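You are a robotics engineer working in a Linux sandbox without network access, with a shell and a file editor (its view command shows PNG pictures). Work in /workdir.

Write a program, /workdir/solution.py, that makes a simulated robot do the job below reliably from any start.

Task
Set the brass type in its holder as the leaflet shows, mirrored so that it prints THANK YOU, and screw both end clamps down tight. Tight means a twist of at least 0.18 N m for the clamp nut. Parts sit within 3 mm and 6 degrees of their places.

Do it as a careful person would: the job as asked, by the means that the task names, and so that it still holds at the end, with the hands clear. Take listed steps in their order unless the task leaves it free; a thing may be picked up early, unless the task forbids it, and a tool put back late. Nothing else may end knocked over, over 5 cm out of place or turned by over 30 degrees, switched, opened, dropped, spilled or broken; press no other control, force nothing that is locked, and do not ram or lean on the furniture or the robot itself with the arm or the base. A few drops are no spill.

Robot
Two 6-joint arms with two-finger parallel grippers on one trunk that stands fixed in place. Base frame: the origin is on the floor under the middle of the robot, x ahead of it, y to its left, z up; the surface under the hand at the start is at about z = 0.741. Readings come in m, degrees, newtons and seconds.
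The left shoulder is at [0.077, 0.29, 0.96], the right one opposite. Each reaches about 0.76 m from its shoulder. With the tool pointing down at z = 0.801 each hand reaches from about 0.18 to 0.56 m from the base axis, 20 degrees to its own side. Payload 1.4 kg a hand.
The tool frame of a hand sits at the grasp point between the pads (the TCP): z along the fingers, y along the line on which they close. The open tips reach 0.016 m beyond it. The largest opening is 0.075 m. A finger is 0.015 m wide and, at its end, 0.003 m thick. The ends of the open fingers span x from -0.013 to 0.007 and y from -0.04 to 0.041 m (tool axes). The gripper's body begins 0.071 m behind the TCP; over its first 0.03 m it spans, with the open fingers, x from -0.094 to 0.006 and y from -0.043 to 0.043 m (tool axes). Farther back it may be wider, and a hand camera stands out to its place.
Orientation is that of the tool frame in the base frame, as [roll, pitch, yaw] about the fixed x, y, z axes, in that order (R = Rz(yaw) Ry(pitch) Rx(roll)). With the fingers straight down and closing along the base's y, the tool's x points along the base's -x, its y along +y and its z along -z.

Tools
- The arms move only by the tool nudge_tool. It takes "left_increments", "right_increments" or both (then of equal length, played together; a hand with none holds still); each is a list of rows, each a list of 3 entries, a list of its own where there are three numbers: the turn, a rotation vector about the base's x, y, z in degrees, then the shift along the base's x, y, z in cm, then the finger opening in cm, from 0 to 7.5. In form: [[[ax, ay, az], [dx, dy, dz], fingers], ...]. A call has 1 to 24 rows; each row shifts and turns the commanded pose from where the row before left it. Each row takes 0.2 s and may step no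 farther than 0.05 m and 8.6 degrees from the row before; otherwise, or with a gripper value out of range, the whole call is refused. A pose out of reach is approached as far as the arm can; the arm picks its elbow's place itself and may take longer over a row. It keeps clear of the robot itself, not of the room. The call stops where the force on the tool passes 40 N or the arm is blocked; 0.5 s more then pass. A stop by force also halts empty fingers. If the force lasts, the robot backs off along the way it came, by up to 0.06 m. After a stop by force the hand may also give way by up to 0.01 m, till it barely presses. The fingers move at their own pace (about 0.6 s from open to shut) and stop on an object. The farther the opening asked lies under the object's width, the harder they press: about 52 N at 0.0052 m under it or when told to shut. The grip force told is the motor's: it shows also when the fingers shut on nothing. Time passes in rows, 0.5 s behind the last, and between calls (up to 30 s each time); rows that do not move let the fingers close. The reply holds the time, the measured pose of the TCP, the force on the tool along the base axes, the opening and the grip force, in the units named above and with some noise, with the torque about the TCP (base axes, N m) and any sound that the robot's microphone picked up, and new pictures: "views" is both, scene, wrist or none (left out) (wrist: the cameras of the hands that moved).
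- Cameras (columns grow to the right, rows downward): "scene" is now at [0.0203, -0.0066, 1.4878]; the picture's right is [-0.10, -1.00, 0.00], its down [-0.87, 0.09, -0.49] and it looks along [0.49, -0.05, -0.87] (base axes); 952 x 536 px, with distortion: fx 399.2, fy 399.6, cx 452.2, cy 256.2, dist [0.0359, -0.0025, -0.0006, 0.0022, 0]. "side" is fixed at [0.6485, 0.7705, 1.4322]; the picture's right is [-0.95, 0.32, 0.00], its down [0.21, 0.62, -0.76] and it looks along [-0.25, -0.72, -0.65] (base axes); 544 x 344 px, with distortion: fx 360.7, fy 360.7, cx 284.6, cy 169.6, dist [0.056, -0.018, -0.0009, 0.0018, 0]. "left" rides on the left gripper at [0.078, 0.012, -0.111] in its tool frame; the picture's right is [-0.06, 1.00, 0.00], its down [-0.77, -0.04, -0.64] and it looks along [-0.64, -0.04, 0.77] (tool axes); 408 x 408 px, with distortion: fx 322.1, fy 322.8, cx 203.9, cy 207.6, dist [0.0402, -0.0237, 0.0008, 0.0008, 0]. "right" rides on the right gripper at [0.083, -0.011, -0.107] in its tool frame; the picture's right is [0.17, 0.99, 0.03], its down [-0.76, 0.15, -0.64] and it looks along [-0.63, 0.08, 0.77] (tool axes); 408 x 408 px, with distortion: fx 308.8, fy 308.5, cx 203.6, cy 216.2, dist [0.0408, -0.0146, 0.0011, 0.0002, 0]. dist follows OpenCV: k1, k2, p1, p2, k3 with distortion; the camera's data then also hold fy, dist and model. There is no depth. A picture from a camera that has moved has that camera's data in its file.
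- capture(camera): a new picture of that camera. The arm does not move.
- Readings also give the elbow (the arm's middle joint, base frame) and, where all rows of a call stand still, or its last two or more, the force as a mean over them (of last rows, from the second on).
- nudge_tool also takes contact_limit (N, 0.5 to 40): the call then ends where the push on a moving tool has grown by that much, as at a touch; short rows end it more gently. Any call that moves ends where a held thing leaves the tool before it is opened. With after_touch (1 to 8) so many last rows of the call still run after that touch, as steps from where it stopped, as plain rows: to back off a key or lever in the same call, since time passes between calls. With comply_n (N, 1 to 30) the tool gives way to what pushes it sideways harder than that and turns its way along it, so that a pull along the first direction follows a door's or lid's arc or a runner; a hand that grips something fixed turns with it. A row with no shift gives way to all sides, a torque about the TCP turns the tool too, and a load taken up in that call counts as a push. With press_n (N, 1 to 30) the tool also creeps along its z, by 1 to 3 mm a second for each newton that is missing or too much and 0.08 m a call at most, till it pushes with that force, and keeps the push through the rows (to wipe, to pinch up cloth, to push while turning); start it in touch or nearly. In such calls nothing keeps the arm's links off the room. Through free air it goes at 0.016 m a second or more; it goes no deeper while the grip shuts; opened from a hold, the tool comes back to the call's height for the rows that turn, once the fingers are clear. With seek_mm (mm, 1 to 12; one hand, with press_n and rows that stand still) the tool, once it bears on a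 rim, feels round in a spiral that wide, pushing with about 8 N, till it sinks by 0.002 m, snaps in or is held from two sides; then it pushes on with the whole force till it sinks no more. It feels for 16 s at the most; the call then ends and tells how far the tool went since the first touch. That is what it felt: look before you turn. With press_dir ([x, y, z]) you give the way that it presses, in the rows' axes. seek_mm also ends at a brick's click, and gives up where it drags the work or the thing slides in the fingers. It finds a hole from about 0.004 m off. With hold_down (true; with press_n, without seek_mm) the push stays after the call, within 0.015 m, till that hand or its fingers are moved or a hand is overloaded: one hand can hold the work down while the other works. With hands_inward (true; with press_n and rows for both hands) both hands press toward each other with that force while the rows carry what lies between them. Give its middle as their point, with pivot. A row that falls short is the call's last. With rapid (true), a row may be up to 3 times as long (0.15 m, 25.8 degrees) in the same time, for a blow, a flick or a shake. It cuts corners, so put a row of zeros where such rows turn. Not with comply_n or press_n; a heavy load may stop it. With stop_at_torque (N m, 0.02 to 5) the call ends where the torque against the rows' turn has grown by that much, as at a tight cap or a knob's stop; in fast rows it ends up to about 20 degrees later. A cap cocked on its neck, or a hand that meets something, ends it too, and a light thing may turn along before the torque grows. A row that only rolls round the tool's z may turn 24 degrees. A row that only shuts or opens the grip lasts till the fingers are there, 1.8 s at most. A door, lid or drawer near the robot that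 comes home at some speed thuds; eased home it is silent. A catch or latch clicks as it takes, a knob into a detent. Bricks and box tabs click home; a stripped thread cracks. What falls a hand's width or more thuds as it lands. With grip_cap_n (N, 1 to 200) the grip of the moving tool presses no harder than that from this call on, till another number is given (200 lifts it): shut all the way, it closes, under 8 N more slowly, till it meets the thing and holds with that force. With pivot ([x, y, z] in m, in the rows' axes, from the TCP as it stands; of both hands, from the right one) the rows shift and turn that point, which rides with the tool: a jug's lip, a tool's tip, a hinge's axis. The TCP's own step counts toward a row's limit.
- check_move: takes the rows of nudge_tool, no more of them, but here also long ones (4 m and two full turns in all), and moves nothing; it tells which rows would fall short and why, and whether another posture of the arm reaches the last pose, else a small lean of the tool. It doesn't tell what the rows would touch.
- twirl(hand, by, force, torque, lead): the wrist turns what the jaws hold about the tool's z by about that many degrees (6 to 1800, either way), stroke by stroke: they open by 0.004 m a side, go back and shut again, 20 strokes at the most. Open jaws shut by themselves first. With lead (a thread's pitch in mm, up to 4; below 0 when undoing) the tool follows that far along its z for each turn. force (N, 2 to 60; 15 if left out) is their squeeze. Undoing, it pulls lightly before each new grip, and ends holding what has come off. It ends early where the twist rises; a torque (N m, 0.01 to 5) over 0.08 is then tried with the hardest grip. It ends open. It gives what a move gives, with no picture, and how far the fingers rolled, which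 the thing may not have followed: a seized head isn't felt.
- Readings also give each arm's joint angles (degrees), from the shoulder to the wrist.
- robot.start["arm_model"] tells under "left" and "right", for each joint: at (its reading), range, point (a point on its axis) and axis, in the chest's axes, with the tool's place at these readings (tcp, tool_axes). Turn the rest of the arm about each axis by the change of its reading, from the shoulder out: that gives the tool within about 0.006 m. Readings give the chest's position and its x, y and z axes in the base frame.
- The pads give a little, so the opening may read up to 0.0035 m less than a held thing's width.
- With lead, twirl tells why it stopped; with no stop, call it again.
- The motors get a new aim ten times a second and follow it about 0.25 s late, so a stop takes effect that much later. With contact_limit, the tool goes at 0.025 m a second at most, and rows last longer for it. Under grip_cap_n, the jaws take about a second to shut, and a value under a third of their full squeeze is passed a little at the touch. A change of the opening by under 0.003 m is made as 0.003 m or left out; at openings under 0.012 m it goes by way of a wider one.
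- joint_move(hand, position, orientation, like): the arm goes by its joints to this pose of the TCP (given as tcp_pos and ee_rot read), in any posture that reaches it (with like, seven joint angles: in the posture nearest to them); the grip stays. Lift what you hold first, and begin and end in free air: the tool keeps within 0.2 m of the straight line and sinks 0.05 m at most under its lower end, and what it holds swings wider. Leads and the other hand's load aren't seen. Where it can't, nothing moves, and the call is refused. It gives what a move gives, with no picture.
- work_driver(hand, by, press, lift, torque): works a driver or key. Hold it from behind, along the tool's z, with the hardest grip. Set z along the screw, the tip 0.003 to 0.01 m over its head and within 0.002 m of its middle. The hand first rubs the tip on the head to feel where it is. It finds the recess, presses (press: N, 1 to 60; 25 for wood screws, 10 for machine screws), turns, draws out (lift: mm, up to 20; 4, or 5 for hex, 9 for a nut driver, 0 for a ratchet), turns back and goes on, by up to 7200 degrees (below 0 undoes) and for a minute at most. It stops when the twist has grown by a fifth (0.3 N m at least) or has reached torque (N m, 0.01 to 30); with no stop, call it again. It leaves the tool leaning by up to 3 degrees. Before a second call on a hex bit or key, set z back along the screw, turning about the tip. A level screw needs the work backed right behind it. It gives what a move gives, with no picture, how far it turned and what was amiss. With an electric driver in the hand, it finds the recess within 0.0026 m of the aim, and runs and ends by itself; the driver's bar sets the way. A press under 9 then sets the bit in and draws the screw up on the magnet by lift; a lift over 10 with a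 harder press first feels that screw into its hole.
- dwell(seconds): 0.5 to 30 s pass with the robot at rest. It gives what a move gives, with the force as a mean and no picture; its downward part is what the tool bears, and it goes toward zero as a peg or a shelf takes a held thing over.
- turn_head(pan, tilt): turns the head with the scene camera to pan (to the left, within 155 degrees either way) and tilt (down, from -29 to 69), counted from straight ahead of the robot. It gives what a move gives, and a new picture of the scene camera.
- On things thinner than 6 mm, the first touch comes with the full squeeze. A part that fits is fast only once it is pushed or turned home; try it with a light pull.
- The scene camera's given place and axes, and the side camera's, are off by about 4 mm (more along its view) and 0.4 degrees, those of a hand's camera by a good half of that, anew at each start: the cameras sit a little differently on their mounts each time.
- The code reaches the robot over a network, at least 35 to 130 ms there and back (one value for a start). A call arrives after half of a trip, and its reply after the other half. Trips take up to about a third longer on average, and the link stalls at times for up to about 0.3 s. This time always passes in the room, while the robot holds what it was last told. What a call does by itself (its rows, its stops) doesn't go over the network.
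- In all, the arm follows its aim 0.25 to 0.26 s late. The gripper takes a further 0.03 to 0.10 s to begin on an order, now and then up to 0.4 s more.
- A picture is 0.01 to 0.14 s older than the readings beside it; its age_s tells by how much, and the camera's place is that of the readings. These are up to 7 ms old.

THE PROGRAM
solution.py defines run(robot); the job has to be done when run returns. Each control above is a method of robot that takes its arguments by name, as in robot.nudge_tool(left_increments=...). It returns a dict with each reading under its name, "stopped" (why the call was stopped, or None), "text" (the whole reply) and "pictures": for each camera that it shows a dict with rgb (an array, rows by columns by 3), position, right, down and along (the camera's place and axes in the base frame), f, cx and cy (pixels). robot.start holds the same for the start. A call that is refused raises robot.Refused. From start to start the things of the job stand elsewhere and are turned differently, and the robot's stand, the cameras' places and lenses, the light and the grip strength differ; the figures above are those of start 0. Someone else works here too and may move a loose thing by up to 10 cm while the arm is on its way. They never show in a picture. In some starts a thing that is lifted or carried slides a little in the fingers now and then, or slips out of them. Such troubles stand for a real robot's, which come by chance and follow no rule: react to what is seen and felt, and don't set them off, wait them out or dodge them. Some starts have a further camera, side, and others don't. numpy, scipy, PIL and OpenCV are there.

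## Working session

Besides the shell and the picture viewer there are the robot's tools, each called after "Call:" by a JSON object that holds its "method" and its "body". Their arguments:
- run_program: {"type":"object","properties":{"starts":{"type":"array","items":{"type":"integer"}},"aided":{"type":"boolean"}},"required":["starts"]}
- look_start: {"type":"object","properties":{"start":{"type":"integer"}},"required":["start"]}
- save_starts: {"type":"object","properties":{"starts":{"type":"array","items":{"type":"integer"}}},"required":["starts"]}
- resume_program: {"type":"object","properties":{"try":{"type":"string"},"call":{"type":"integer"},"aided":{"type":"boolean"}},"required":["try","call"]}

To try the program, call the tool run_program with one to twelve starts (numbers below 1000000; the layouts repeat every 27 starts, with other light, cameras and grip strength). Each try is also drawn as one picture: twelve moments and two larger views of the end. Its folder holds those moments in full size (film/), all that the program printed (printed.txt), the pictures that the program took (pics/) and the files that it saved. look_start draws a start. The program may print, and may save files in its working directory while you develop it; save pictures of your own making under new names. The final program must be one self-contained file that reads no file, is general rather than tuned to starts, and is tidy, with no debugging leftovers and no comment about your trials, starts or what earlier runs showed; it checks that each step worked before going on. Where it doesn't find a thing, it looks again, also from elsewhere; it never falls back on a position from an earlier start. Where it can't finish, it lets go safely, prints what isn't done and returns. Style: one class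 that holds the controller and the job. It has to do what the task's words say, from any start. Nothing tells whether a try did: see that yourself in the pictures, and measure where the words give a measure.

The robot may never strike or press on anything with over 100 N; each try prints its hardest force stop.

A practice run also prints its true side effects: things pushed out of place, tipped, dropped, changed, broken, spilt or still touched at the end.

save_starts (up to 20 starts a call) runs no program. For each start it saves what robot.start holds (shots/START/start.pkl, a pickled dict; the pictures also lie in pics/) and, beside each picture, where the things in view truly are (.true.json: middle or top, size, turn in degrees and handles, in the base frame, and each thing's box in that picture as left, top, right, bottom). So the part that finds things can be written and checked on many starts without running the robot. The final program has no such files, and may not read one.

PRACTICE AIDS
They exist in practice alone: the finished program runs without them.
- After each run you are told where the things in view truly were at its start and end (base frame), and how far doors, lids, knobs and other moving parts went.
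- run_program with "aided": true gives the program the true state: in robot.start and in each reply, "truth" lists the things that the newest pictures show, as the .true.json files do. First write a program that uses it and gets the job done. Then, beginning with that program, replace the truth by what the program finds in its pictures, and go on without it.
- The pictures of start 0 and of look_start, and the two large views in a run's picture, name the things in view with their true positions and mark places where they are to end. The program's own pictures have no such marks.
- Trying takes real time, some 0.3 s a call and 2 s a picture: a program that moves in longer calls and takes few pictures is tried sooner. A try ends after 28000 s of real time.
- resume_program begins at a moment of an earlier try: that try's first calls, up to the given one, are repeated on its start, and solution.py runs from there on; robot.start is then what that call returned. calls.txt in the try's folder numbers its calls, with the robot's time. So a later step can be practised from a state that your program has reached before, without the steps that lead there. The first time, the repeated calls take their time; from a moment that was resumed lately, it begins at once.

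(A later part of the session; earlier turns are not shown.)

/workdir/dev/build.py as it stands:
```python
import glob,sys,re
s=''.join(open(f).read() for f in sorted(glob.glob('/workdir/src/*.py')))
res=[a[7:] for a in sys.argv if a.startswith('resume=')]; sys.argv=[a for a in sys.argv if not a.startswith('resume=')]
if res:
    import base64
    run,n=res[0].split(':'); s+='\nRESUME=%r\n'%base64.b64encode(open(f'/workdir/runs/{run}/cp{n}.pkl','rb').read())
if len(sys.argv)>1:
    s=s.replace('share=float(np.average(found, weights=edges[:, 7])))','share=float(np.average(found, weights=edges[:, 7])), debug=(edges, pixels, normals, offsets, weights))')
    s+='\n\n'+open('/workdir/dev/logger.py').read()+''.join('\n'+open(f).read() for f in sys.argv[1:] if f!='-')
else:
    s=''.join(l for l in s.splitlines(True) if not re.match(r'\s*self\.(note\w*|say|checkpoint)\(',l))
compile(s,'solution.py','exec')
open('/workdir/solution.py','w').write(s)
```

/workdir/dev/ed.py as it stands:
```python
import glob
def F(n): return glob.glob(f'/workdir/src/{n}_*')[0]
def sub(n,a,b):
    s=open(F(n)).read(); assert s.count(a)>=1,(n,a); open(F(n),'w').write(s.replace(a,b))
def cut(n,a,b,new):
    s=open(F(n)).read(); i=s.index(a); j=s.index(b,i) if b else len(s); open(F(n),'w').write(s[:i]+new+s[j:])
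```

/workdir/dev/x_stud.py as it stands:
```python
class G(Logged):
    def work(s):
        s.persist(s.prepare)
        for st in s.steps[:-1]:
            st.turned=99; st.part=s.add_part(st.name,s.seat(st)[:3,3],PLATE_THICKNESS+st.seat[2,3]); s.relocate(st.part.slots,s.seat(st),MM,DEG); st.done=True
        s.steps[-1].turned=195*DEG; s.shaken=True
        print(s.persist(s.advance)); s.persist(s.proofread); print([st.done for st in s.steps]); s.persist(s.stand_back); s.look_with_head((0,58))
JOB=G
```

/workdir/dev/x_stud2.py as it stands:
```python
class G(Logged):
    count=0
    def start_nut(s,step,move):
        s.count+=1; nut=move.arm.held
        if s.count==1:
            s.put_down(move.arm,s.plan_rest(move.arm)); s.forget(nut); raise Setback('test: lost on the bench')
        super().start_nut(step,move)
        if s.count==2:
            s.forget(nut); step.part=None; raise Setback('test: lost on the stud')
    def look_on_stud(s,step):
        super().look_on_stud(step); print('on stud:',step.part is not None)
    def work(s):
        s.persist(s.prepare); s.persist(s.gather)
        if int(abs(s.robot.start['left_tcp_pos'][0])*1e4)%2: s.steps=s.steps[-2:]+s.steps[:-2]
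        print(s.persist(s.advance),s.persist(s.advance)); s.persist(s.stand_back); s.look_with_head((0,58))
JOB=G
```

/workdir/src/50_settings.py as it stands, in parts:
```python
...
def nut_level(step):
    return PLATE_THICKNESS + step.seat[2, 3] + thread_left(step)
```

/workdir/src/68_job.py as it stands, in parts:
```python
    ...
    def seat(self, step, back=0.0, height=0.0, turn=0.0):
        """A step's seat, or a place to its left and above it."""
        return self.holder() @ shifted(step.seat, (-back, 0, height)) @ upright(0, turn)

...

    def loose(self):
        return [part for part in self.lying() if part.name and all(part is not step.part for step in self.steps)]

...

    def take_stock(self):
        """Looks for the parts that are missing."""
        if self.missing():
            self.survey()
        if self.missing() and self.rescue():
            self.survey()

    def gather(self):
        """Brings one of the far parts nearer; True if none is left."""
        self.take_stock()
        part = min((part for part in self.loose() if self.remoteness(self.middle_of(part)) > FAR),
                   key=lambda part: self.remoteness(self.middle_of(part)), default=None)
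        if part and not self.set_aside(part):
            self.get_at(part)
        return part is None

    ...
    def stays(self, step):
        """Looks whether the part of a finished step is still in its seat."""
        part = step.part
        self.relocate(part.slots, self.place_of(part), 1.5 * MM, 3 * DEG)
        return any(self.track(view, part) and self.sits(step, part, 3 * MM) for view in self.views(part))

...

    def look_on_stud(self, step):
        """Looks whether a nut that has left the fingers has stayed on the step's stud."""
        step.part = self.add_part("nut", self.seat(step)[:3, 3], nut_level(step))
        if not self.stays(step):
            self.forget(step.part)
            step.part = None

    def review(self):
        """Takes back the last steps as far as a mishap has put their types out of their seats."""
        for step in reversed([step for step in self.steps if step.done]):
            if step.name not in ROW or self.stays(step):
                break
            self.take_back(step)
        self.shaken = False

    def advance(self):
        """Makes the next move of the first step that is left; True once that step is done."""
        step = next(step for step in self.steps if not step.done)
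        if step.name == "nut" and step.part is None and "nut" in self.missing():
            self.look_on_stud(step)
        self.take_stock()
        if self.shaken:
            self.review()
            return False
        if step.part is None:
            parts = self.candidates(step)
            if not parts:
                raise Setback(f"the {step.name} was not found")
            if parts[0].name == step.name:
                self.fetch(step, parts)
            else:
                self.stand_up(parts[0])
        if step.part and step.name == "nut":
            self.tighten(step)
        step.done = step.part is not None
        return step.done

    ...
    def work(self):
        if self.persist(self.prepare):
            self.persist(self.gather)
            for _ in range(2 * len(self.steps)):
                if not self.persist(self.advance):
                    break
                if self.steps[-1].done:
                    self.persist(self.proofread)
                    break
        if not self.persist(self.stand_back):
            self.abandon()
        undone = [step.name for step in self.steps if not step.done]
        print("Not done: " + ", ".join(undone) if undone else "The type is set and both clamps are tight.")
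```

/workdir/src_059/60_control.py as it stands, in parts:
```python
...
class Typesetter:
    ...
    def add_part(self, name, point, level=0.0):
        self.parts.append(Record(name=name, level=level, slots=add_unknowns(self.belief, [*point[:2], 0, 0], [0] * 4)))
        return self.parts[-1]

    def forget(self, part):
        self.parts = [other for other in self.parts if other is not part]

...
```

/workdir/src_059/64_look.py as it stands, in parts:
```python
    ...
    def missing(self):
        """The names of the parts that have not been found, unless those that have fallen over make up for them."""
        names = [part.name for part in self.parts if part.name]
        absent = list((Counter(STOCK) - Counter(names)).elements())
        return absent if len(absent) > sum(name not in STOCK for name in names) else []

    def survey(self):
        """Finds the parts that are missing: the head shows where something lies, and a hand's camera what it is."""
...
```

Call:
{"method": "resume_program", "body": {"try": "060_start1235", "call": 1174, "aided": true}}

```text
start 1235: the program ran to its end; ended at 2053 s after 144 calls; force stops 0; side effects: none; picture: runs/061_start1235/film.png
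truly, at the start (base frame, m): letter t type middle [0.453, -0.308, 0.742], turned -101.0 degrees; letter h type middle [0.446, 0.489, 0.742], turned 116.0 degrees; letter a type middle [0.442, -0.098, 0.742], turned -41.0 degrees; letter n type middle [0.334, -0.048, 0.742], turned 179.0 degrees; letter k type middle [0.448, 0.268, 0.742], turned -8.0 degrees; heart type middle [0.492, 0.226, 0.742], turned 162.0 degrees; letter y type middle [0.522, 0.32, 0.742], turned 108.0 degrees; letter o type middle [0.236, 0.11, 0.742], turned -54.0 degrees; letter u type middle [0.346, -0.203, 0.742], turned -39.0 degrees; end clamp middle [0.357, 0.148, 0.736], turned -138.0 degrees; end clamp middle [0.547, 0.098, 0.736], turned -117.0 degrees; clamp nut middle [0.494, -0.18, 0.737], turned -166.0 degrees; clamp nut middle [0.558, 0.002, 0.737], turned 138.0 degrees; leaflet middle [0.664, 0.36, 0.863], turned -84.0 degrees
truly, at the end (base frame, m): letter t type middle [0.462, 0.008, 0.754], turned -84.0 degrees; letter h type middle [0.461, 0.024, 0.754], turned -84.0 degrees; letter a type middle [0.459, 0.042, 0.754], turned -84.0 degrees; letter n type middle [0.458, 0.06, 0.754], turned -85.0 degrees; letter k type middle [0.456, 0.08, 0.754], turned -85.0 degrees; heart type middle [0.454, 0.098, 0.754], turned -85.0 degrees; letter y type middle [0.452, 0.118, 0.754], turned -86.0 degrees; letter o type middle [0.45, 0.136, 0.754], turned -85.0 degrees; letter u type middle [0.449, 0.155, 0.754], turned -84.0 degrees; end clamp middle [0.465, -0.025, 0.748], turned -84.0 degrees; end clamp middle [0.445, 0.189, 0.748], turned 96.0 degrees; clamp nut middle [0.467, -0.037, 0.76], turned 17.0 degrees; clamp nut middle [0.444, 0.201, 0.76], turned -157.0 degrees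; leaflet middle [0.664, 0.36, 0.863], turned -84.0 degrees
True
[True, True, True, True, True, True, True, True, True, True, True, True, True]
calls 144 pics 28 t 2053 real 449 cpu 5
```

```bash
cd /workdir; grep -E "TIGHT|track nut|SITS nut|SETBACK" runs/061_start1235/notes.txt; python3 dev/build.py dev/x_stud2.py
```

```text
[23]     fit track nut 0.88 48 [ 0.4 -0.8 -1.  -0.5  0.9 -0. ]
[23] SITS nut [ -0.6  -0.1   5.    0.    0.  -95.5]
[106] TIGHT 2170.36 [18. 27. 37. 37.]
[117]     fit track nut 0.96 48 [-1.1  0.6 -0.4 -0.3 -0.6  0. ]
[117] SITS nut [-0.5  0.   0.   0.   0.  -0.1]
[141]     fit track nut 0.94 48 [ 0.4 -0.2 -1.2 -0.3  0.9 -0. ]
[141] SITS nut [ -0.5  -0.1   0.    0.    0.  -95.5]
```

Call:
{"method": "run_program", "body": {"starts": [1235,1230,1226,1222], "aided": true}}

```text
start 1235: the program ran to its end; ended at 575 s after 276 calls; force stops 0; side effects: none; picture: runs/062_start1235/film.png
truly, at the start (base frame, m): letter t type middle [0.453, -0.308, 0.742], turned -101.0 degrees; letter h type middle [0.446, 0.489, 0.742], turned 116.0 degrees; letter a type middle [0.442, -0.098, 0.742], turned -41.0 degrees; letter n type middle [0.334, -0.048, 0.742], turned 179.0 degrees; letter k type middle [0.448, 0.268, 0.742], turned -8.0 degrees; heart type middle [0.492, 0.226, 0.742], turned 162.0 degrees; letter y type middle [0.522, 0.32, 0.742], turned 108.0 degrees; letter o type middle [0.236, 0.11, 0.742], turned -54.0 degrees; letter u type middle [0.346, -0.203, 0.742], turned -39.0 degrees; end clamp middle [0.357, 0.148, 0.736], turned -138.0 degrees; end clamp middle [0.547, 0.098, 0.736], turned -117.0 degrees; clamp nut middle [0.494, -0.18, 0.737], turned -166.0 degrees; clamp nut middle [0.558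, 0.002, 0.737], turned 138.0 degrees; leaflet middle [0.664, 0.36, 0.863], turned -84.0 degrees
truly, at the end (base frame, m): letter t type middle [0.453, -0.308, 0.742], turned -101.0 degrees; letter h type middle [0.446, 0.489, 0.742], turned 116.0 degrees; letter a type middle [0.442, -0.098, 0.742], turned -41.0 degrees; letter n type middle [0.334, -0.048, 0.742], turned 179.0 degrees; letter k type middle [0.448, 0.268, 0.742], turned -8.0 degrees; heart type middle [0.492, 0.226, 0.742], turned 162.0 degrees; letter y type middle [0.522, 0.32, 0.742], turned 108.0 degrees; letter o type middle [0.236, 0.11, 0.742], turned -54.0 degrees; letter u type middle [0.346, -0.203, 0.742], turned -39.0 degrees; end clamp middle [0.445, 0.19, 0.748], turned 95.0 degrees; end clamp middle [0.547, 0.098, 0.736], turned -117.0 degrees; clamp nut middle [0.494, -0.18, 0.737], turned -166.0 degrees; clamp nut middle [0.444, 0.201, 0.76], turned 56.0 degrees; leaflet middle [0.664, 0.36, 0.863], turned -84.0 degrees
Setback: test: lost on the bench
on stud: False
Setback: test: lost on the stud
on stud: True
True True
calls 276 pics 56 t 575 real 770 cpu 36

start 1230: the program ran to its end; ended at 540 s after 271 calls; force stops 0; side effects: none; picture: runs/062_start1230/film.png
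truly, at the start (base frame, m): letter t type middle [0.504, 0.357, 0.752], turned 118.0 degrees; letter h type middle [0.531, -0.263, 0.752], turned -51.0 degrees; letter a type middle [0.569, 0.316, 0.752], turned -42.0 degrees; letter n type middle [0.604, 0.073, 0.752], turned 148.0 degrees; letter k type middle [0.496, 0.056, 0.752], turned -59.0 degrees; heart type middle [0.567, 0.043, 0.752], turned -53.0 degrees; letter y type middle [0.515, 0.137, 0.752], turned -135.0 degrees; letter o type middle [0.452, -0.166, 0.752], turned 132.0 degrees; letter u type middle [0.377, -0.046, 0.752], turned 16.0 degrees; end clamp middle [0.36, 0.097, 0.746], turned -135.0 degrees; end clamp middle [0.492, 0.257, 0.746], turned 67.0 degrees; clamp nut middle [0.513, -0.033, 0.746], turned 70.0 degrees; clamp nut middle [0.324, -0.183, 0.746], turned -83.0 degrees
truly, at the end (base frame, m): letter t type middle [0.504, 0.357, 0.752], turned 118.0 degrees; letter h type middle [0.531, -0.263, 0.752], turned -51.0 degrees; letter a type middle [0.569, 0.316, 0.752], turned -42.0 degrees; letter n type middle [0.604, 0.073, 0.752], turned 148.0 degrees; letter k type middle [0.496, 0.056, 0.752], turned -59.0 degrees; heart type middle [0.567, 0.043, 0.752], turned -53.0 degrees; letter y type middle [0.515, 0.137, 0.752], turned -135.0 degrees; letter o type middle [0.452, -0.166, 0.752], turned 132.0 degrees; letter u type middle [0.377, -0.046, 0.752], turned 16.0 degrees; end clamp middle [0.43, 0.14, 0.758], turned 94.0 degrees; end clamp middle [0.492, 0.257, 0.746], turned 67.0 degrees; clamp nut middle [0.513, -0.033, 0.746], turned 70.0 degrees; clamp nut middle [0.43, 0.153, 0.769], turned -161.0 degrees
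Setback: test: lost on the bench
on stud: False
Setback: test: lost on the stud
on stud: True
True True
calls 271 pics 56 t 540 real 763 cpu 32

start 1226: the program ran to its end; ended at 703 s after 385 calls; force stops 0; side effects: none; picture: runs/062_start1226/film.png
truly, at the start (base frame, m): letter t type middle [0.423, -0.152, 0.744], turned -30.0 degrees; letter h type middle [0.398, 0.048, 0.744], turned -90.0 degrees; letter a type middle [0.484, -0.193, 0.744], turned -137.0 degrees; letter n type middle [0.671, 0.053, 0.744], turned -146.0 degrees; letter k type middle [0.631, 0.075, 0.744], turned 137.0 degrees; heart type middle [0.545, 0.131, 0.744], turned -68.0 degrees; letter y type middle [0.363, -0.1, 0.744], turned -167.0 degrees; letter o type middle [0.582, -0.304, 0.744], turned -51.0 degrees; letter u type middle [0.692, -0.249, 0.744], turned 24.0 degrees; end clamp middle [0.459, -0.107, 0.738], turned 106.0 degrees; end clamp middle [0.622, -0.137, 0.738], turned -6.0 degrees; clamp nut middle [0.536, -0.48, 0.738], turned 46.0 degrees; clamp nut middle [0.541, 0.242, 0.738], turned 46.0 degrees
truly, at the end (base frame, m): letter t type middle [0.423, -0.152, 0.744], turned -30.0 degrees; letter h type middle [0.385, -0.042, 0.744], turned -98.0 degrees; letter a type middle [0.484, -0.193, 0.744], turned -137.0 degrees; letter n type middle [0.323, 0.0, 0.744], turned 180.0 degrees; letter k type middle [0.631, 0.075, 0.744], turned 137.0 degrees; heart type middle [0.545, 0.131, 0.744], turned -68.0 degrees; letter y type middle [0.363, -0.1, 0.744], turned -167.0 degrees; letter o type middle [0.582, -0.304, 0.744], turned -51.0 degrees; letter u type middle [0.383, 0.201, 0.744], turned 15.0 degrees; end clamp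 middle [0.535, 0.044, 0.75], turned 94.0 degrees; end clamp middle [0.622, -0.137, 0.738], turned -6.0 degrees; clamp nut middle [0.536, -0.48, 0.738], turned 46.0 degrees; clamp nut middle [0.535, 0.055, 0.761], turned -39.0 degrees
Setback: test: lost on the bench
on stud: False
Setback: test: lost on the stud
on stud: True
True True
calls 385 pics 71 t 703 real 960 cpu 45

start 1222: the program ran to its end; ended at 664 s after 351 calls; force stops 0; side effects: none; picture: runs/062_start1222/film.png
truly, at the start (base frame, m): letter t type middle [0.604, 0.18, 0.747], turned -2.0 degrees; letter h type middle [0.484, 0.16, 0.747], turned 134.0 degrees; letter a type middle [0.406, -0.01, 0.747], turned -74.0 degrees; letter n type middle [0.699, -0.086, 0.747], turned -98.0 degrees; letter k type middle [0.572, 0.247, 0.747], turned 173.0 degrees; heart type middle [0.384, 0.271, 0.747], turned 106.0 degrees; letter y type middle [0.449, 0.097, 0.747], turned -43.0 degrees; letter o type middle [0.456, -0.032, 0.747], turned -147.0 degrees; letter u type middle [0.53, 0.33, 0.747], turned -145.0 degrees; end clamp middle [0.488, 0.046, 0.74], turned -43.0 degrees; end clamp middle [0.68, 0.005, 0.74], turned 58.0 degrees; clamp nut middle [0.518, -0.294, 0.741], turned -87.0 degrees; clamp nut middle [0.411, 0.38, 0.741], turned 12.0 degrees
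truly, at the end (base frame, m): letter t type middle [0.604, 0.18, 0.747], turned -2.0 degrees; letter h type middle [0.484, 0.16, 0.747], turned 134.0 degrees; letter a type middle [0.406, -0.01, 0.747], turned -74.0 degrees; letter n type middle [0.325, -0.001, 0.747], turned 46.0 degrees; letter k type middle [0.572, 0.247, 0.747], turned 173.0 degrees; heart type middle [0.384, 0.271, 0.747], turned 106.0 degrees; letter y type middle [0.449, 0.097, 0.747], turned -43.0 degrees; letter o type middle [0.456, -0.032, 0.747], turned -147.0 degrees; letter u type middle [0.53, 0.33, 0.747], turned -145.0 degrees; end clamp middle [0.488, 0.046, 0.74], turned -43.0 degrees; end clamp middle [0.549, 0.182, 0.752], turned 94.0 degrees; clamp nut middle [0.518, -0.294, 0.741], turned -87.0 degrees; clamp nut middle [0.547, 0.194, 0.764], turned -75.0 degrees
Setback: test: lost on the bench
on stud: False
Setback: test: lost on the stud
on stud: True
True True
calls 351 pics 70 t 664 real 898 cpu 48
```

```bash
cd /workdir; python3 dev/build.py; for d in runs/062_*; do echo $d; grep -A14 "SETBACK test" $d/notes.txt | grep -E "SETBACK|track nut|SITS" | cut -c1-90; grep TIGHT $d/notes.txt; done
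```

```text
runs/062_start1222
[209] SETBACK test: lost on the bench
[212]     fit track nut 0.35 48 [ 1.5  0.4 -0.2  0.2  1.  -0. ]
[214]     fit track nut 0.40 48 [-1.4  0.2 -0.7 -0.3 -0.4  0. ]
[217]     fit track nut 0.23 48 [-1.2  0.4 -0.5 -0.3 -0.3  0. ]
[228]     fit track nut 1.00 48 [-0.3  1.1 -0.  -0.2  0.3  0. ]
[230]     fit track nut 1.00 48 [-0.9 -0.3  0.  -0.   0.4 -0. ]
[260] SETBACK test: lost on the stud
[263]     fit track nut 0.98 48 [ 0.1 -0.5 -0.   0.1  0.3 -0. ]
[263] SITS nut [ -0.5  -0.1   5.    0.    0.  -93.8]
[344] TIGHT 1980.42 [25. 35. 37.]
runs/062_start1226
[199] SETBACK test: lost on the bench
[202]     fit track nut 0.54 48 [-0.9 -0.2 -1.3 -0.2  0.3 -0. ]
[204]     fit track nut 0.46 48 [-1.3 -3.1 -0.  -0.2 -0.8 -0.1]
[206]     fit track nut 0.46 48 [ 0.2 -3.5  4.  -0.8 -0.3 -0.1]
[217]     fit track nut 1.00 48 [-0.2  0.  -0.4 -0.4  0.4 -0. ]
[219]     fit track nut 1.00 48 [-0.   0.1 -0.4 -0.3  0.5  0. ]
[249] SETBACK test: lost on the stud
[252]     fit track nut 0.92 48 [ 0.4 -0.8 -0.8  0.   0.5 -0. ]
[252] SITS nut [ -0.5   0.2   5.2   0.    0.  -93.8]
[378] TIGHT 1982.59 [12. 30. 30. 36. 51.]
runs/062_start1230
[126] SETBACK test: lost on the bench
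[129]     fit track nut 0.42 48 [ 2.1  1.   0.4 -0.2  0.6 -0. ]
[132]     fit track nut 0.44 48 [-1.8  5.5 -0.7 -0.5 -0.1  0.1]
[135]     fit track nut 0.40 48 [ 0.4 -0.7 -0.3  0.1  0.  -0. ]
[146]     fit track nut 1.00 48 [-1.3 -1.3 -0.3  0.3  0.5 -0. ]
[148]     fit track nut 1.00 48 [ 0.   0.2 -0.1  0.1  0.3  0. ]
[180] SETBACK test: lost on the stud
[183]     fit track nut 0.90 48 [ 0.3 -0.7 -0.7 -0.3  1.  -0. ]
[183] SITS nut [ -0.5   0.    5.    0.    0.  -93.6]
[264] TIGHT 1973.46 [25. 35. 37.]
runs/062_start1235
[133] SETBACK test: lost on the bench
[136]     fit track nut 0.46 48 [ 1.4  1.1  0.8 -0.1  0.4 -0. ]
[139]     fit track nut 0.52 48 [ 0.4  0.8  0.9 -0.   0.3  0. ]
[142]     fit track nut 0.40 48 [ 0.2 -3.4  3.8  0.2 -0.7 -0. ]
[153]     fit track nut 1.00 48 [-0.   0.6  0.7 -0.4  0.4  0. ]
[155]     fit track nut 1.00 48 [-1.3 -0.1  1.  -0.3  0.5 -0. ]
[185] SETBACK test: lost on the stud
[188]     fit track nut 0.85 48 [ 0.4 -0.8 -0.9 -0.2  1.1 -0. ]
[188] SITS nut [ -0.5   0.1   5.    0.    0.  -95.2]
[269] TIGHT 1994.01 [19. 21. 20. 33. 34. 50.]
```

```bash
cd /workdir/dev; python3 - <<'E'
from ed import *
cut(68,'    def look_on_stud(self, step):','    def review(self):','')
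sub(68,'''        step = next(step for step in self.steps if not step.done)
        if step.name == "nut" and step.part is None and "nut" in self.missing():
            self.look_on_stud(step)
        self.take_stock()
        if self.shaken:
            self.review()
            return False
''','''        self.take_stock()
        if self.shaken:
            self.review()
            return False
        step = self.steps_left()[0]
''')
sub(68,'''    def take_stock(self):
        """Looks for the parts that are missing."""
        if self.missing():
            self.survey()
''','''    def look_on_stud(self, step):
        """Looks whether a nut that has left the fingers has stayed on the step's stud."""
        if step.name == "nut" and step.part is None:
            step.part = self.add_part("nut", self.seat(step)[:3, 3], nut_level(step))
            if not self.stays(step):
                self.forget(step.part)
                step.part = None

    def take_stock(self):
        """Looks for the parts that are missing."""
        if self.missing():
            self.survey()
        if "nut" in self.missing():
            self.look_on_stud(self.steps_left()[0])
''')
sub(68,'''    def loose(self):''','''    def steps_left(self):
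        return [step for step in self.steps if not step.done]

    def loose(self):''')
sub(68,'''undone = [step.name for step in self.steps if not step.done]''','''undone = [step.name for step in self.steps_left()]''')
E
cd ..; python3 dev/build.py; python3 dev/lint.py; for d in runs/05[25]_*; do grep -B1 "SITS nut" $d/notes.txt | grep "track nut" | awk '{print $5}'; done | sort -n | tr '\n' ' '
```

```text
unused ['__init__']
default never overridden holder mean
attrs never read set()
long [] debug []
0.77 0.81 0.85 0.88 0.88 0.90 0.90 0.90 0.90 0.90 0.92 0.92 0.92 0.92 0.92 0.92 0.92 0.92 0.92 0.94 0.94 0.94 0.94 0.94 0.94 0.94 0.96 0.96 0.96 0.96 0.96 0.96 0.96 0.98 0.98 0.98 0.98 0.98 0.98 0.98 0.98 0.98 1.00 1.00 1.00 1.00 
```

```bash
cd /workdir; python3 dev/build.py dev/x_stud.py
```

```text
(no output)
```

Call:
{"method": "resume_program", "body": {"try": "060_start1235", "call": 1174}}

```text
start 1235: the program ran to its end; ended at 2072 s after 155 calls; force stops 0; side effects: none; picture: runs/063_start1235/film.png
truly, at the start (base frame, m): letter t type middle [0.453, -0.308, 0.742], turned -101.0 degrees; letter h type middle [0.446, 0.489, 0.742], turned 116.0 degrees; letter a type middle [0.442, -0.098, 0.742], turned -41.0 degrees; letter n type middle [0.334, -0.048, 0.742], turned 179.0 degrees; letter k type middle [0.448, 0.268, 0.742], turned -8.0 degrees; heart type middle [0.492, 0.226, 0.742], turned 162.0 degrees; letter y type middle [0.522, 0.32, 0.742], turned 108.0 degrees; letter o type middle [0.236, 0.11, 0.742], turned -54.0 degrees; letter u type middle [0.346, -0.203, 0.742], turned -39.0 degrees; end clamp middle [0.357, 0.148, 0.736], turned -138.0 degrees; end clamp middle [0.547, 0.098, 0.736],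 turned -117.0 degrees; clamp nut middle [0.494, -0.18, 0.737], turned -166.0 degrees; clamp nut middle [0.558, 0.002, 0.737], turned 138.0 degrees; leaflet middle [0.664, 0.36, 0.863], turned -84.0 degrees
truly, at the end (base frame, m): letter t type middle [0.462, 0.008, 0.754], turned -84.0 degrees; letter h type middle [0.461, 0.024, 0.754], turned -84.0 degrees; letter a type middle [0.459, 0.042, 0.754], turned -84.0 degrees; letter n type middle [0.458, 0.06, 0.754], turned -85.0 degrees; letter k type middle [0.456, 0.08, 0.754], turned -85.0 degrees; heart type middle [0.454, 0.098, 0.754], turned -85.0 degrees; letter y type middle [0.452, 0.118, 0.754], turned -86.0 degrees; letter o type middle [0.45, 0.136, 0.754], turned -85.0 degrees; letter u type middle [0.449, 0.155, 0.754], turned -84.0 degrees; end clamp middle [0.465, -0.025, 0.748], turned -84.0 degrees; end clamp middle [0.445, 0.189, 0.748], turned 96.0 degrees; clamp nut middle [0.467, -0.037, 0.76], turned 17.0 degrees; clamp nut middle [0.444, 0.201, 0.76], turned -159.0 degrees; leaflet middle [0.664, 0.36, 0.863], turned -84.0 degrees
True
[True, True, True, True, True, True, True, True, True, True, True, True, True]
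calls 155 pics 37 t 2072 real 497 cpu 7
```

```bash
cd /workdir; grep -E "TIGHT|track nut|SETBACK|RESCUE" runs/063_start1235/notes.txt; python3 dev/build.py; python3 dev/lint.py; cp solution.py dev/sol_064.py; cp -r src src_064; md5sum solution.py; head -32 solution.py; tail -8 solution.py; grep -n "#" solution.py | grep -v -- "----" | cut -c1-170
```

```text
[35]     fit track nut 0.92 48 [ 0.3 -0.7 -1.  -0.2  1.2 -0. ]
[117] TIGHT 2172.89 [25. 36. 44.]
[128]     fit track nut 0.85 48 [-1.   0.9 -0.4 -0.5 -0.1  0. ]
[152]     fit track nut 0.83 48 [ 0.1 -0.4 -0.8 -0.2  1.2  0. ]
unused ['__init__']
default never overridden holder mean
attrs never read set()
long [] debug []
11ede27193a53aef0f9f5a314ced19e4  solution.py
"""Sets the brass type of THANK YOU in its holder and screws both end clamps down.

Lengths are in metres and angles in radians; a pose is a 4 x 4 matrix. The holder's frame has
x along the row to the right, y away from the red stripe and z up from the top of the plate.
A part's frame stands on its foot and is parallel to the holder's once the part is in place.
"""
import itertools
from collections import Counter
from contextlib import suppress
from types import SimpleNamespace as Record

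import cv2
import numpy as np
from scipy.ndimage import gaussian_filter1d
from scipy.spatial import ConvexHull
from scipy.spatial.transform import Rotation

MM = 0.001
DEG = np.pi / 180
EX, EY, EZ = np.eye(3)


# ---------------------------------------------------------------- geometry

def rotation(vector):
    return cv2.Rodrigues(np.asarray(vector, float))[0]


def rotation_vector(matrix):
    skew = (matrix - matrix.T)[[2, 0, 1], [1, 2, 0]] / 2
    if np.trace(matrix) < -0.9:
        return Rotation.from_matrix(matrix).as_rotvec()
        if not self.persist(self.stand_back):
            self.abandon()
        undone = [step.name for step in self.steps_left()]
        print("Not done: " + ", ".join(undone) if undone else "The type is set and both clamps are tight.")


def run(robot):
    Typesetter(robot).work()
125:# A type that has toppled is a plain block, which is narrow along its axis 0, 1 or 2.
129:# How a part lies once it has been tipped over its edge on the +x side.
133:# Outlines of the mirrored faces in mm, with the raised metal to the left of the line.
160:# The plate's rim is bevelled, so the parts stand this far above the edges that show.
164:# One finger in the tool's frame, y counted from its gripping face: the outline that the hand camera sees.
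175:# On leaving a face across its edge, the colour changes in any way, turns greener, darkens or brightens.
298:# A part to be rolled is taken with this lean, so far behind its front, and tipped till it settles by itself.
302:# Ground plans as rows of middle x and y, half length and width, rounding and height.
786:# What is unknown about an arm: its stand's shift and tilt, each joint's offset and passing play,
787:# and a further shift that comes as the elbow straightens.
999:# A step is given up after so many moves, or once the same setback has come so many times.
1001:# The bench's nominal height only seeds the estimate, which the cameras then correct.
1003:# How far each joint's command must lead it while it turns up and while it turns down.
1007:# From where a hand looks at the holder: the distance along it, the height and the heading in degrees.
1011:# A nut is tight once so many small turns in a row have each taken more than this twist.
1014:# Farther than this from both arms, the hand's camera comes so low in a grasp that the set row would be in its way.
1018:# The levels above the bench on which a fallen part may lie.
1020:# How far to the left of its seat a part comes down, at first and after each time that it has landed on something.
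1024:# How far a part may shift and turn in the fingers unnoticed, in the tool's axes.
```

```bash
cd /workdir && md5sum solution.py dev/sol_064.py && wc solution.py && python3 dev/lint.py; grep -n "open(\|imwrite\|pickle\|np.load\|np.save" solution.py
```

```text
11ede27193a53aef0f9f5a314ced19e4  solution.py
11ede27193a53aef0f9f5a314ced19e4  dev/sol_064.py
  2155  13788 110965 solution.py
unused ['__init__']
default never overridden holder mean
attrs never read set()
long [] debug []
```

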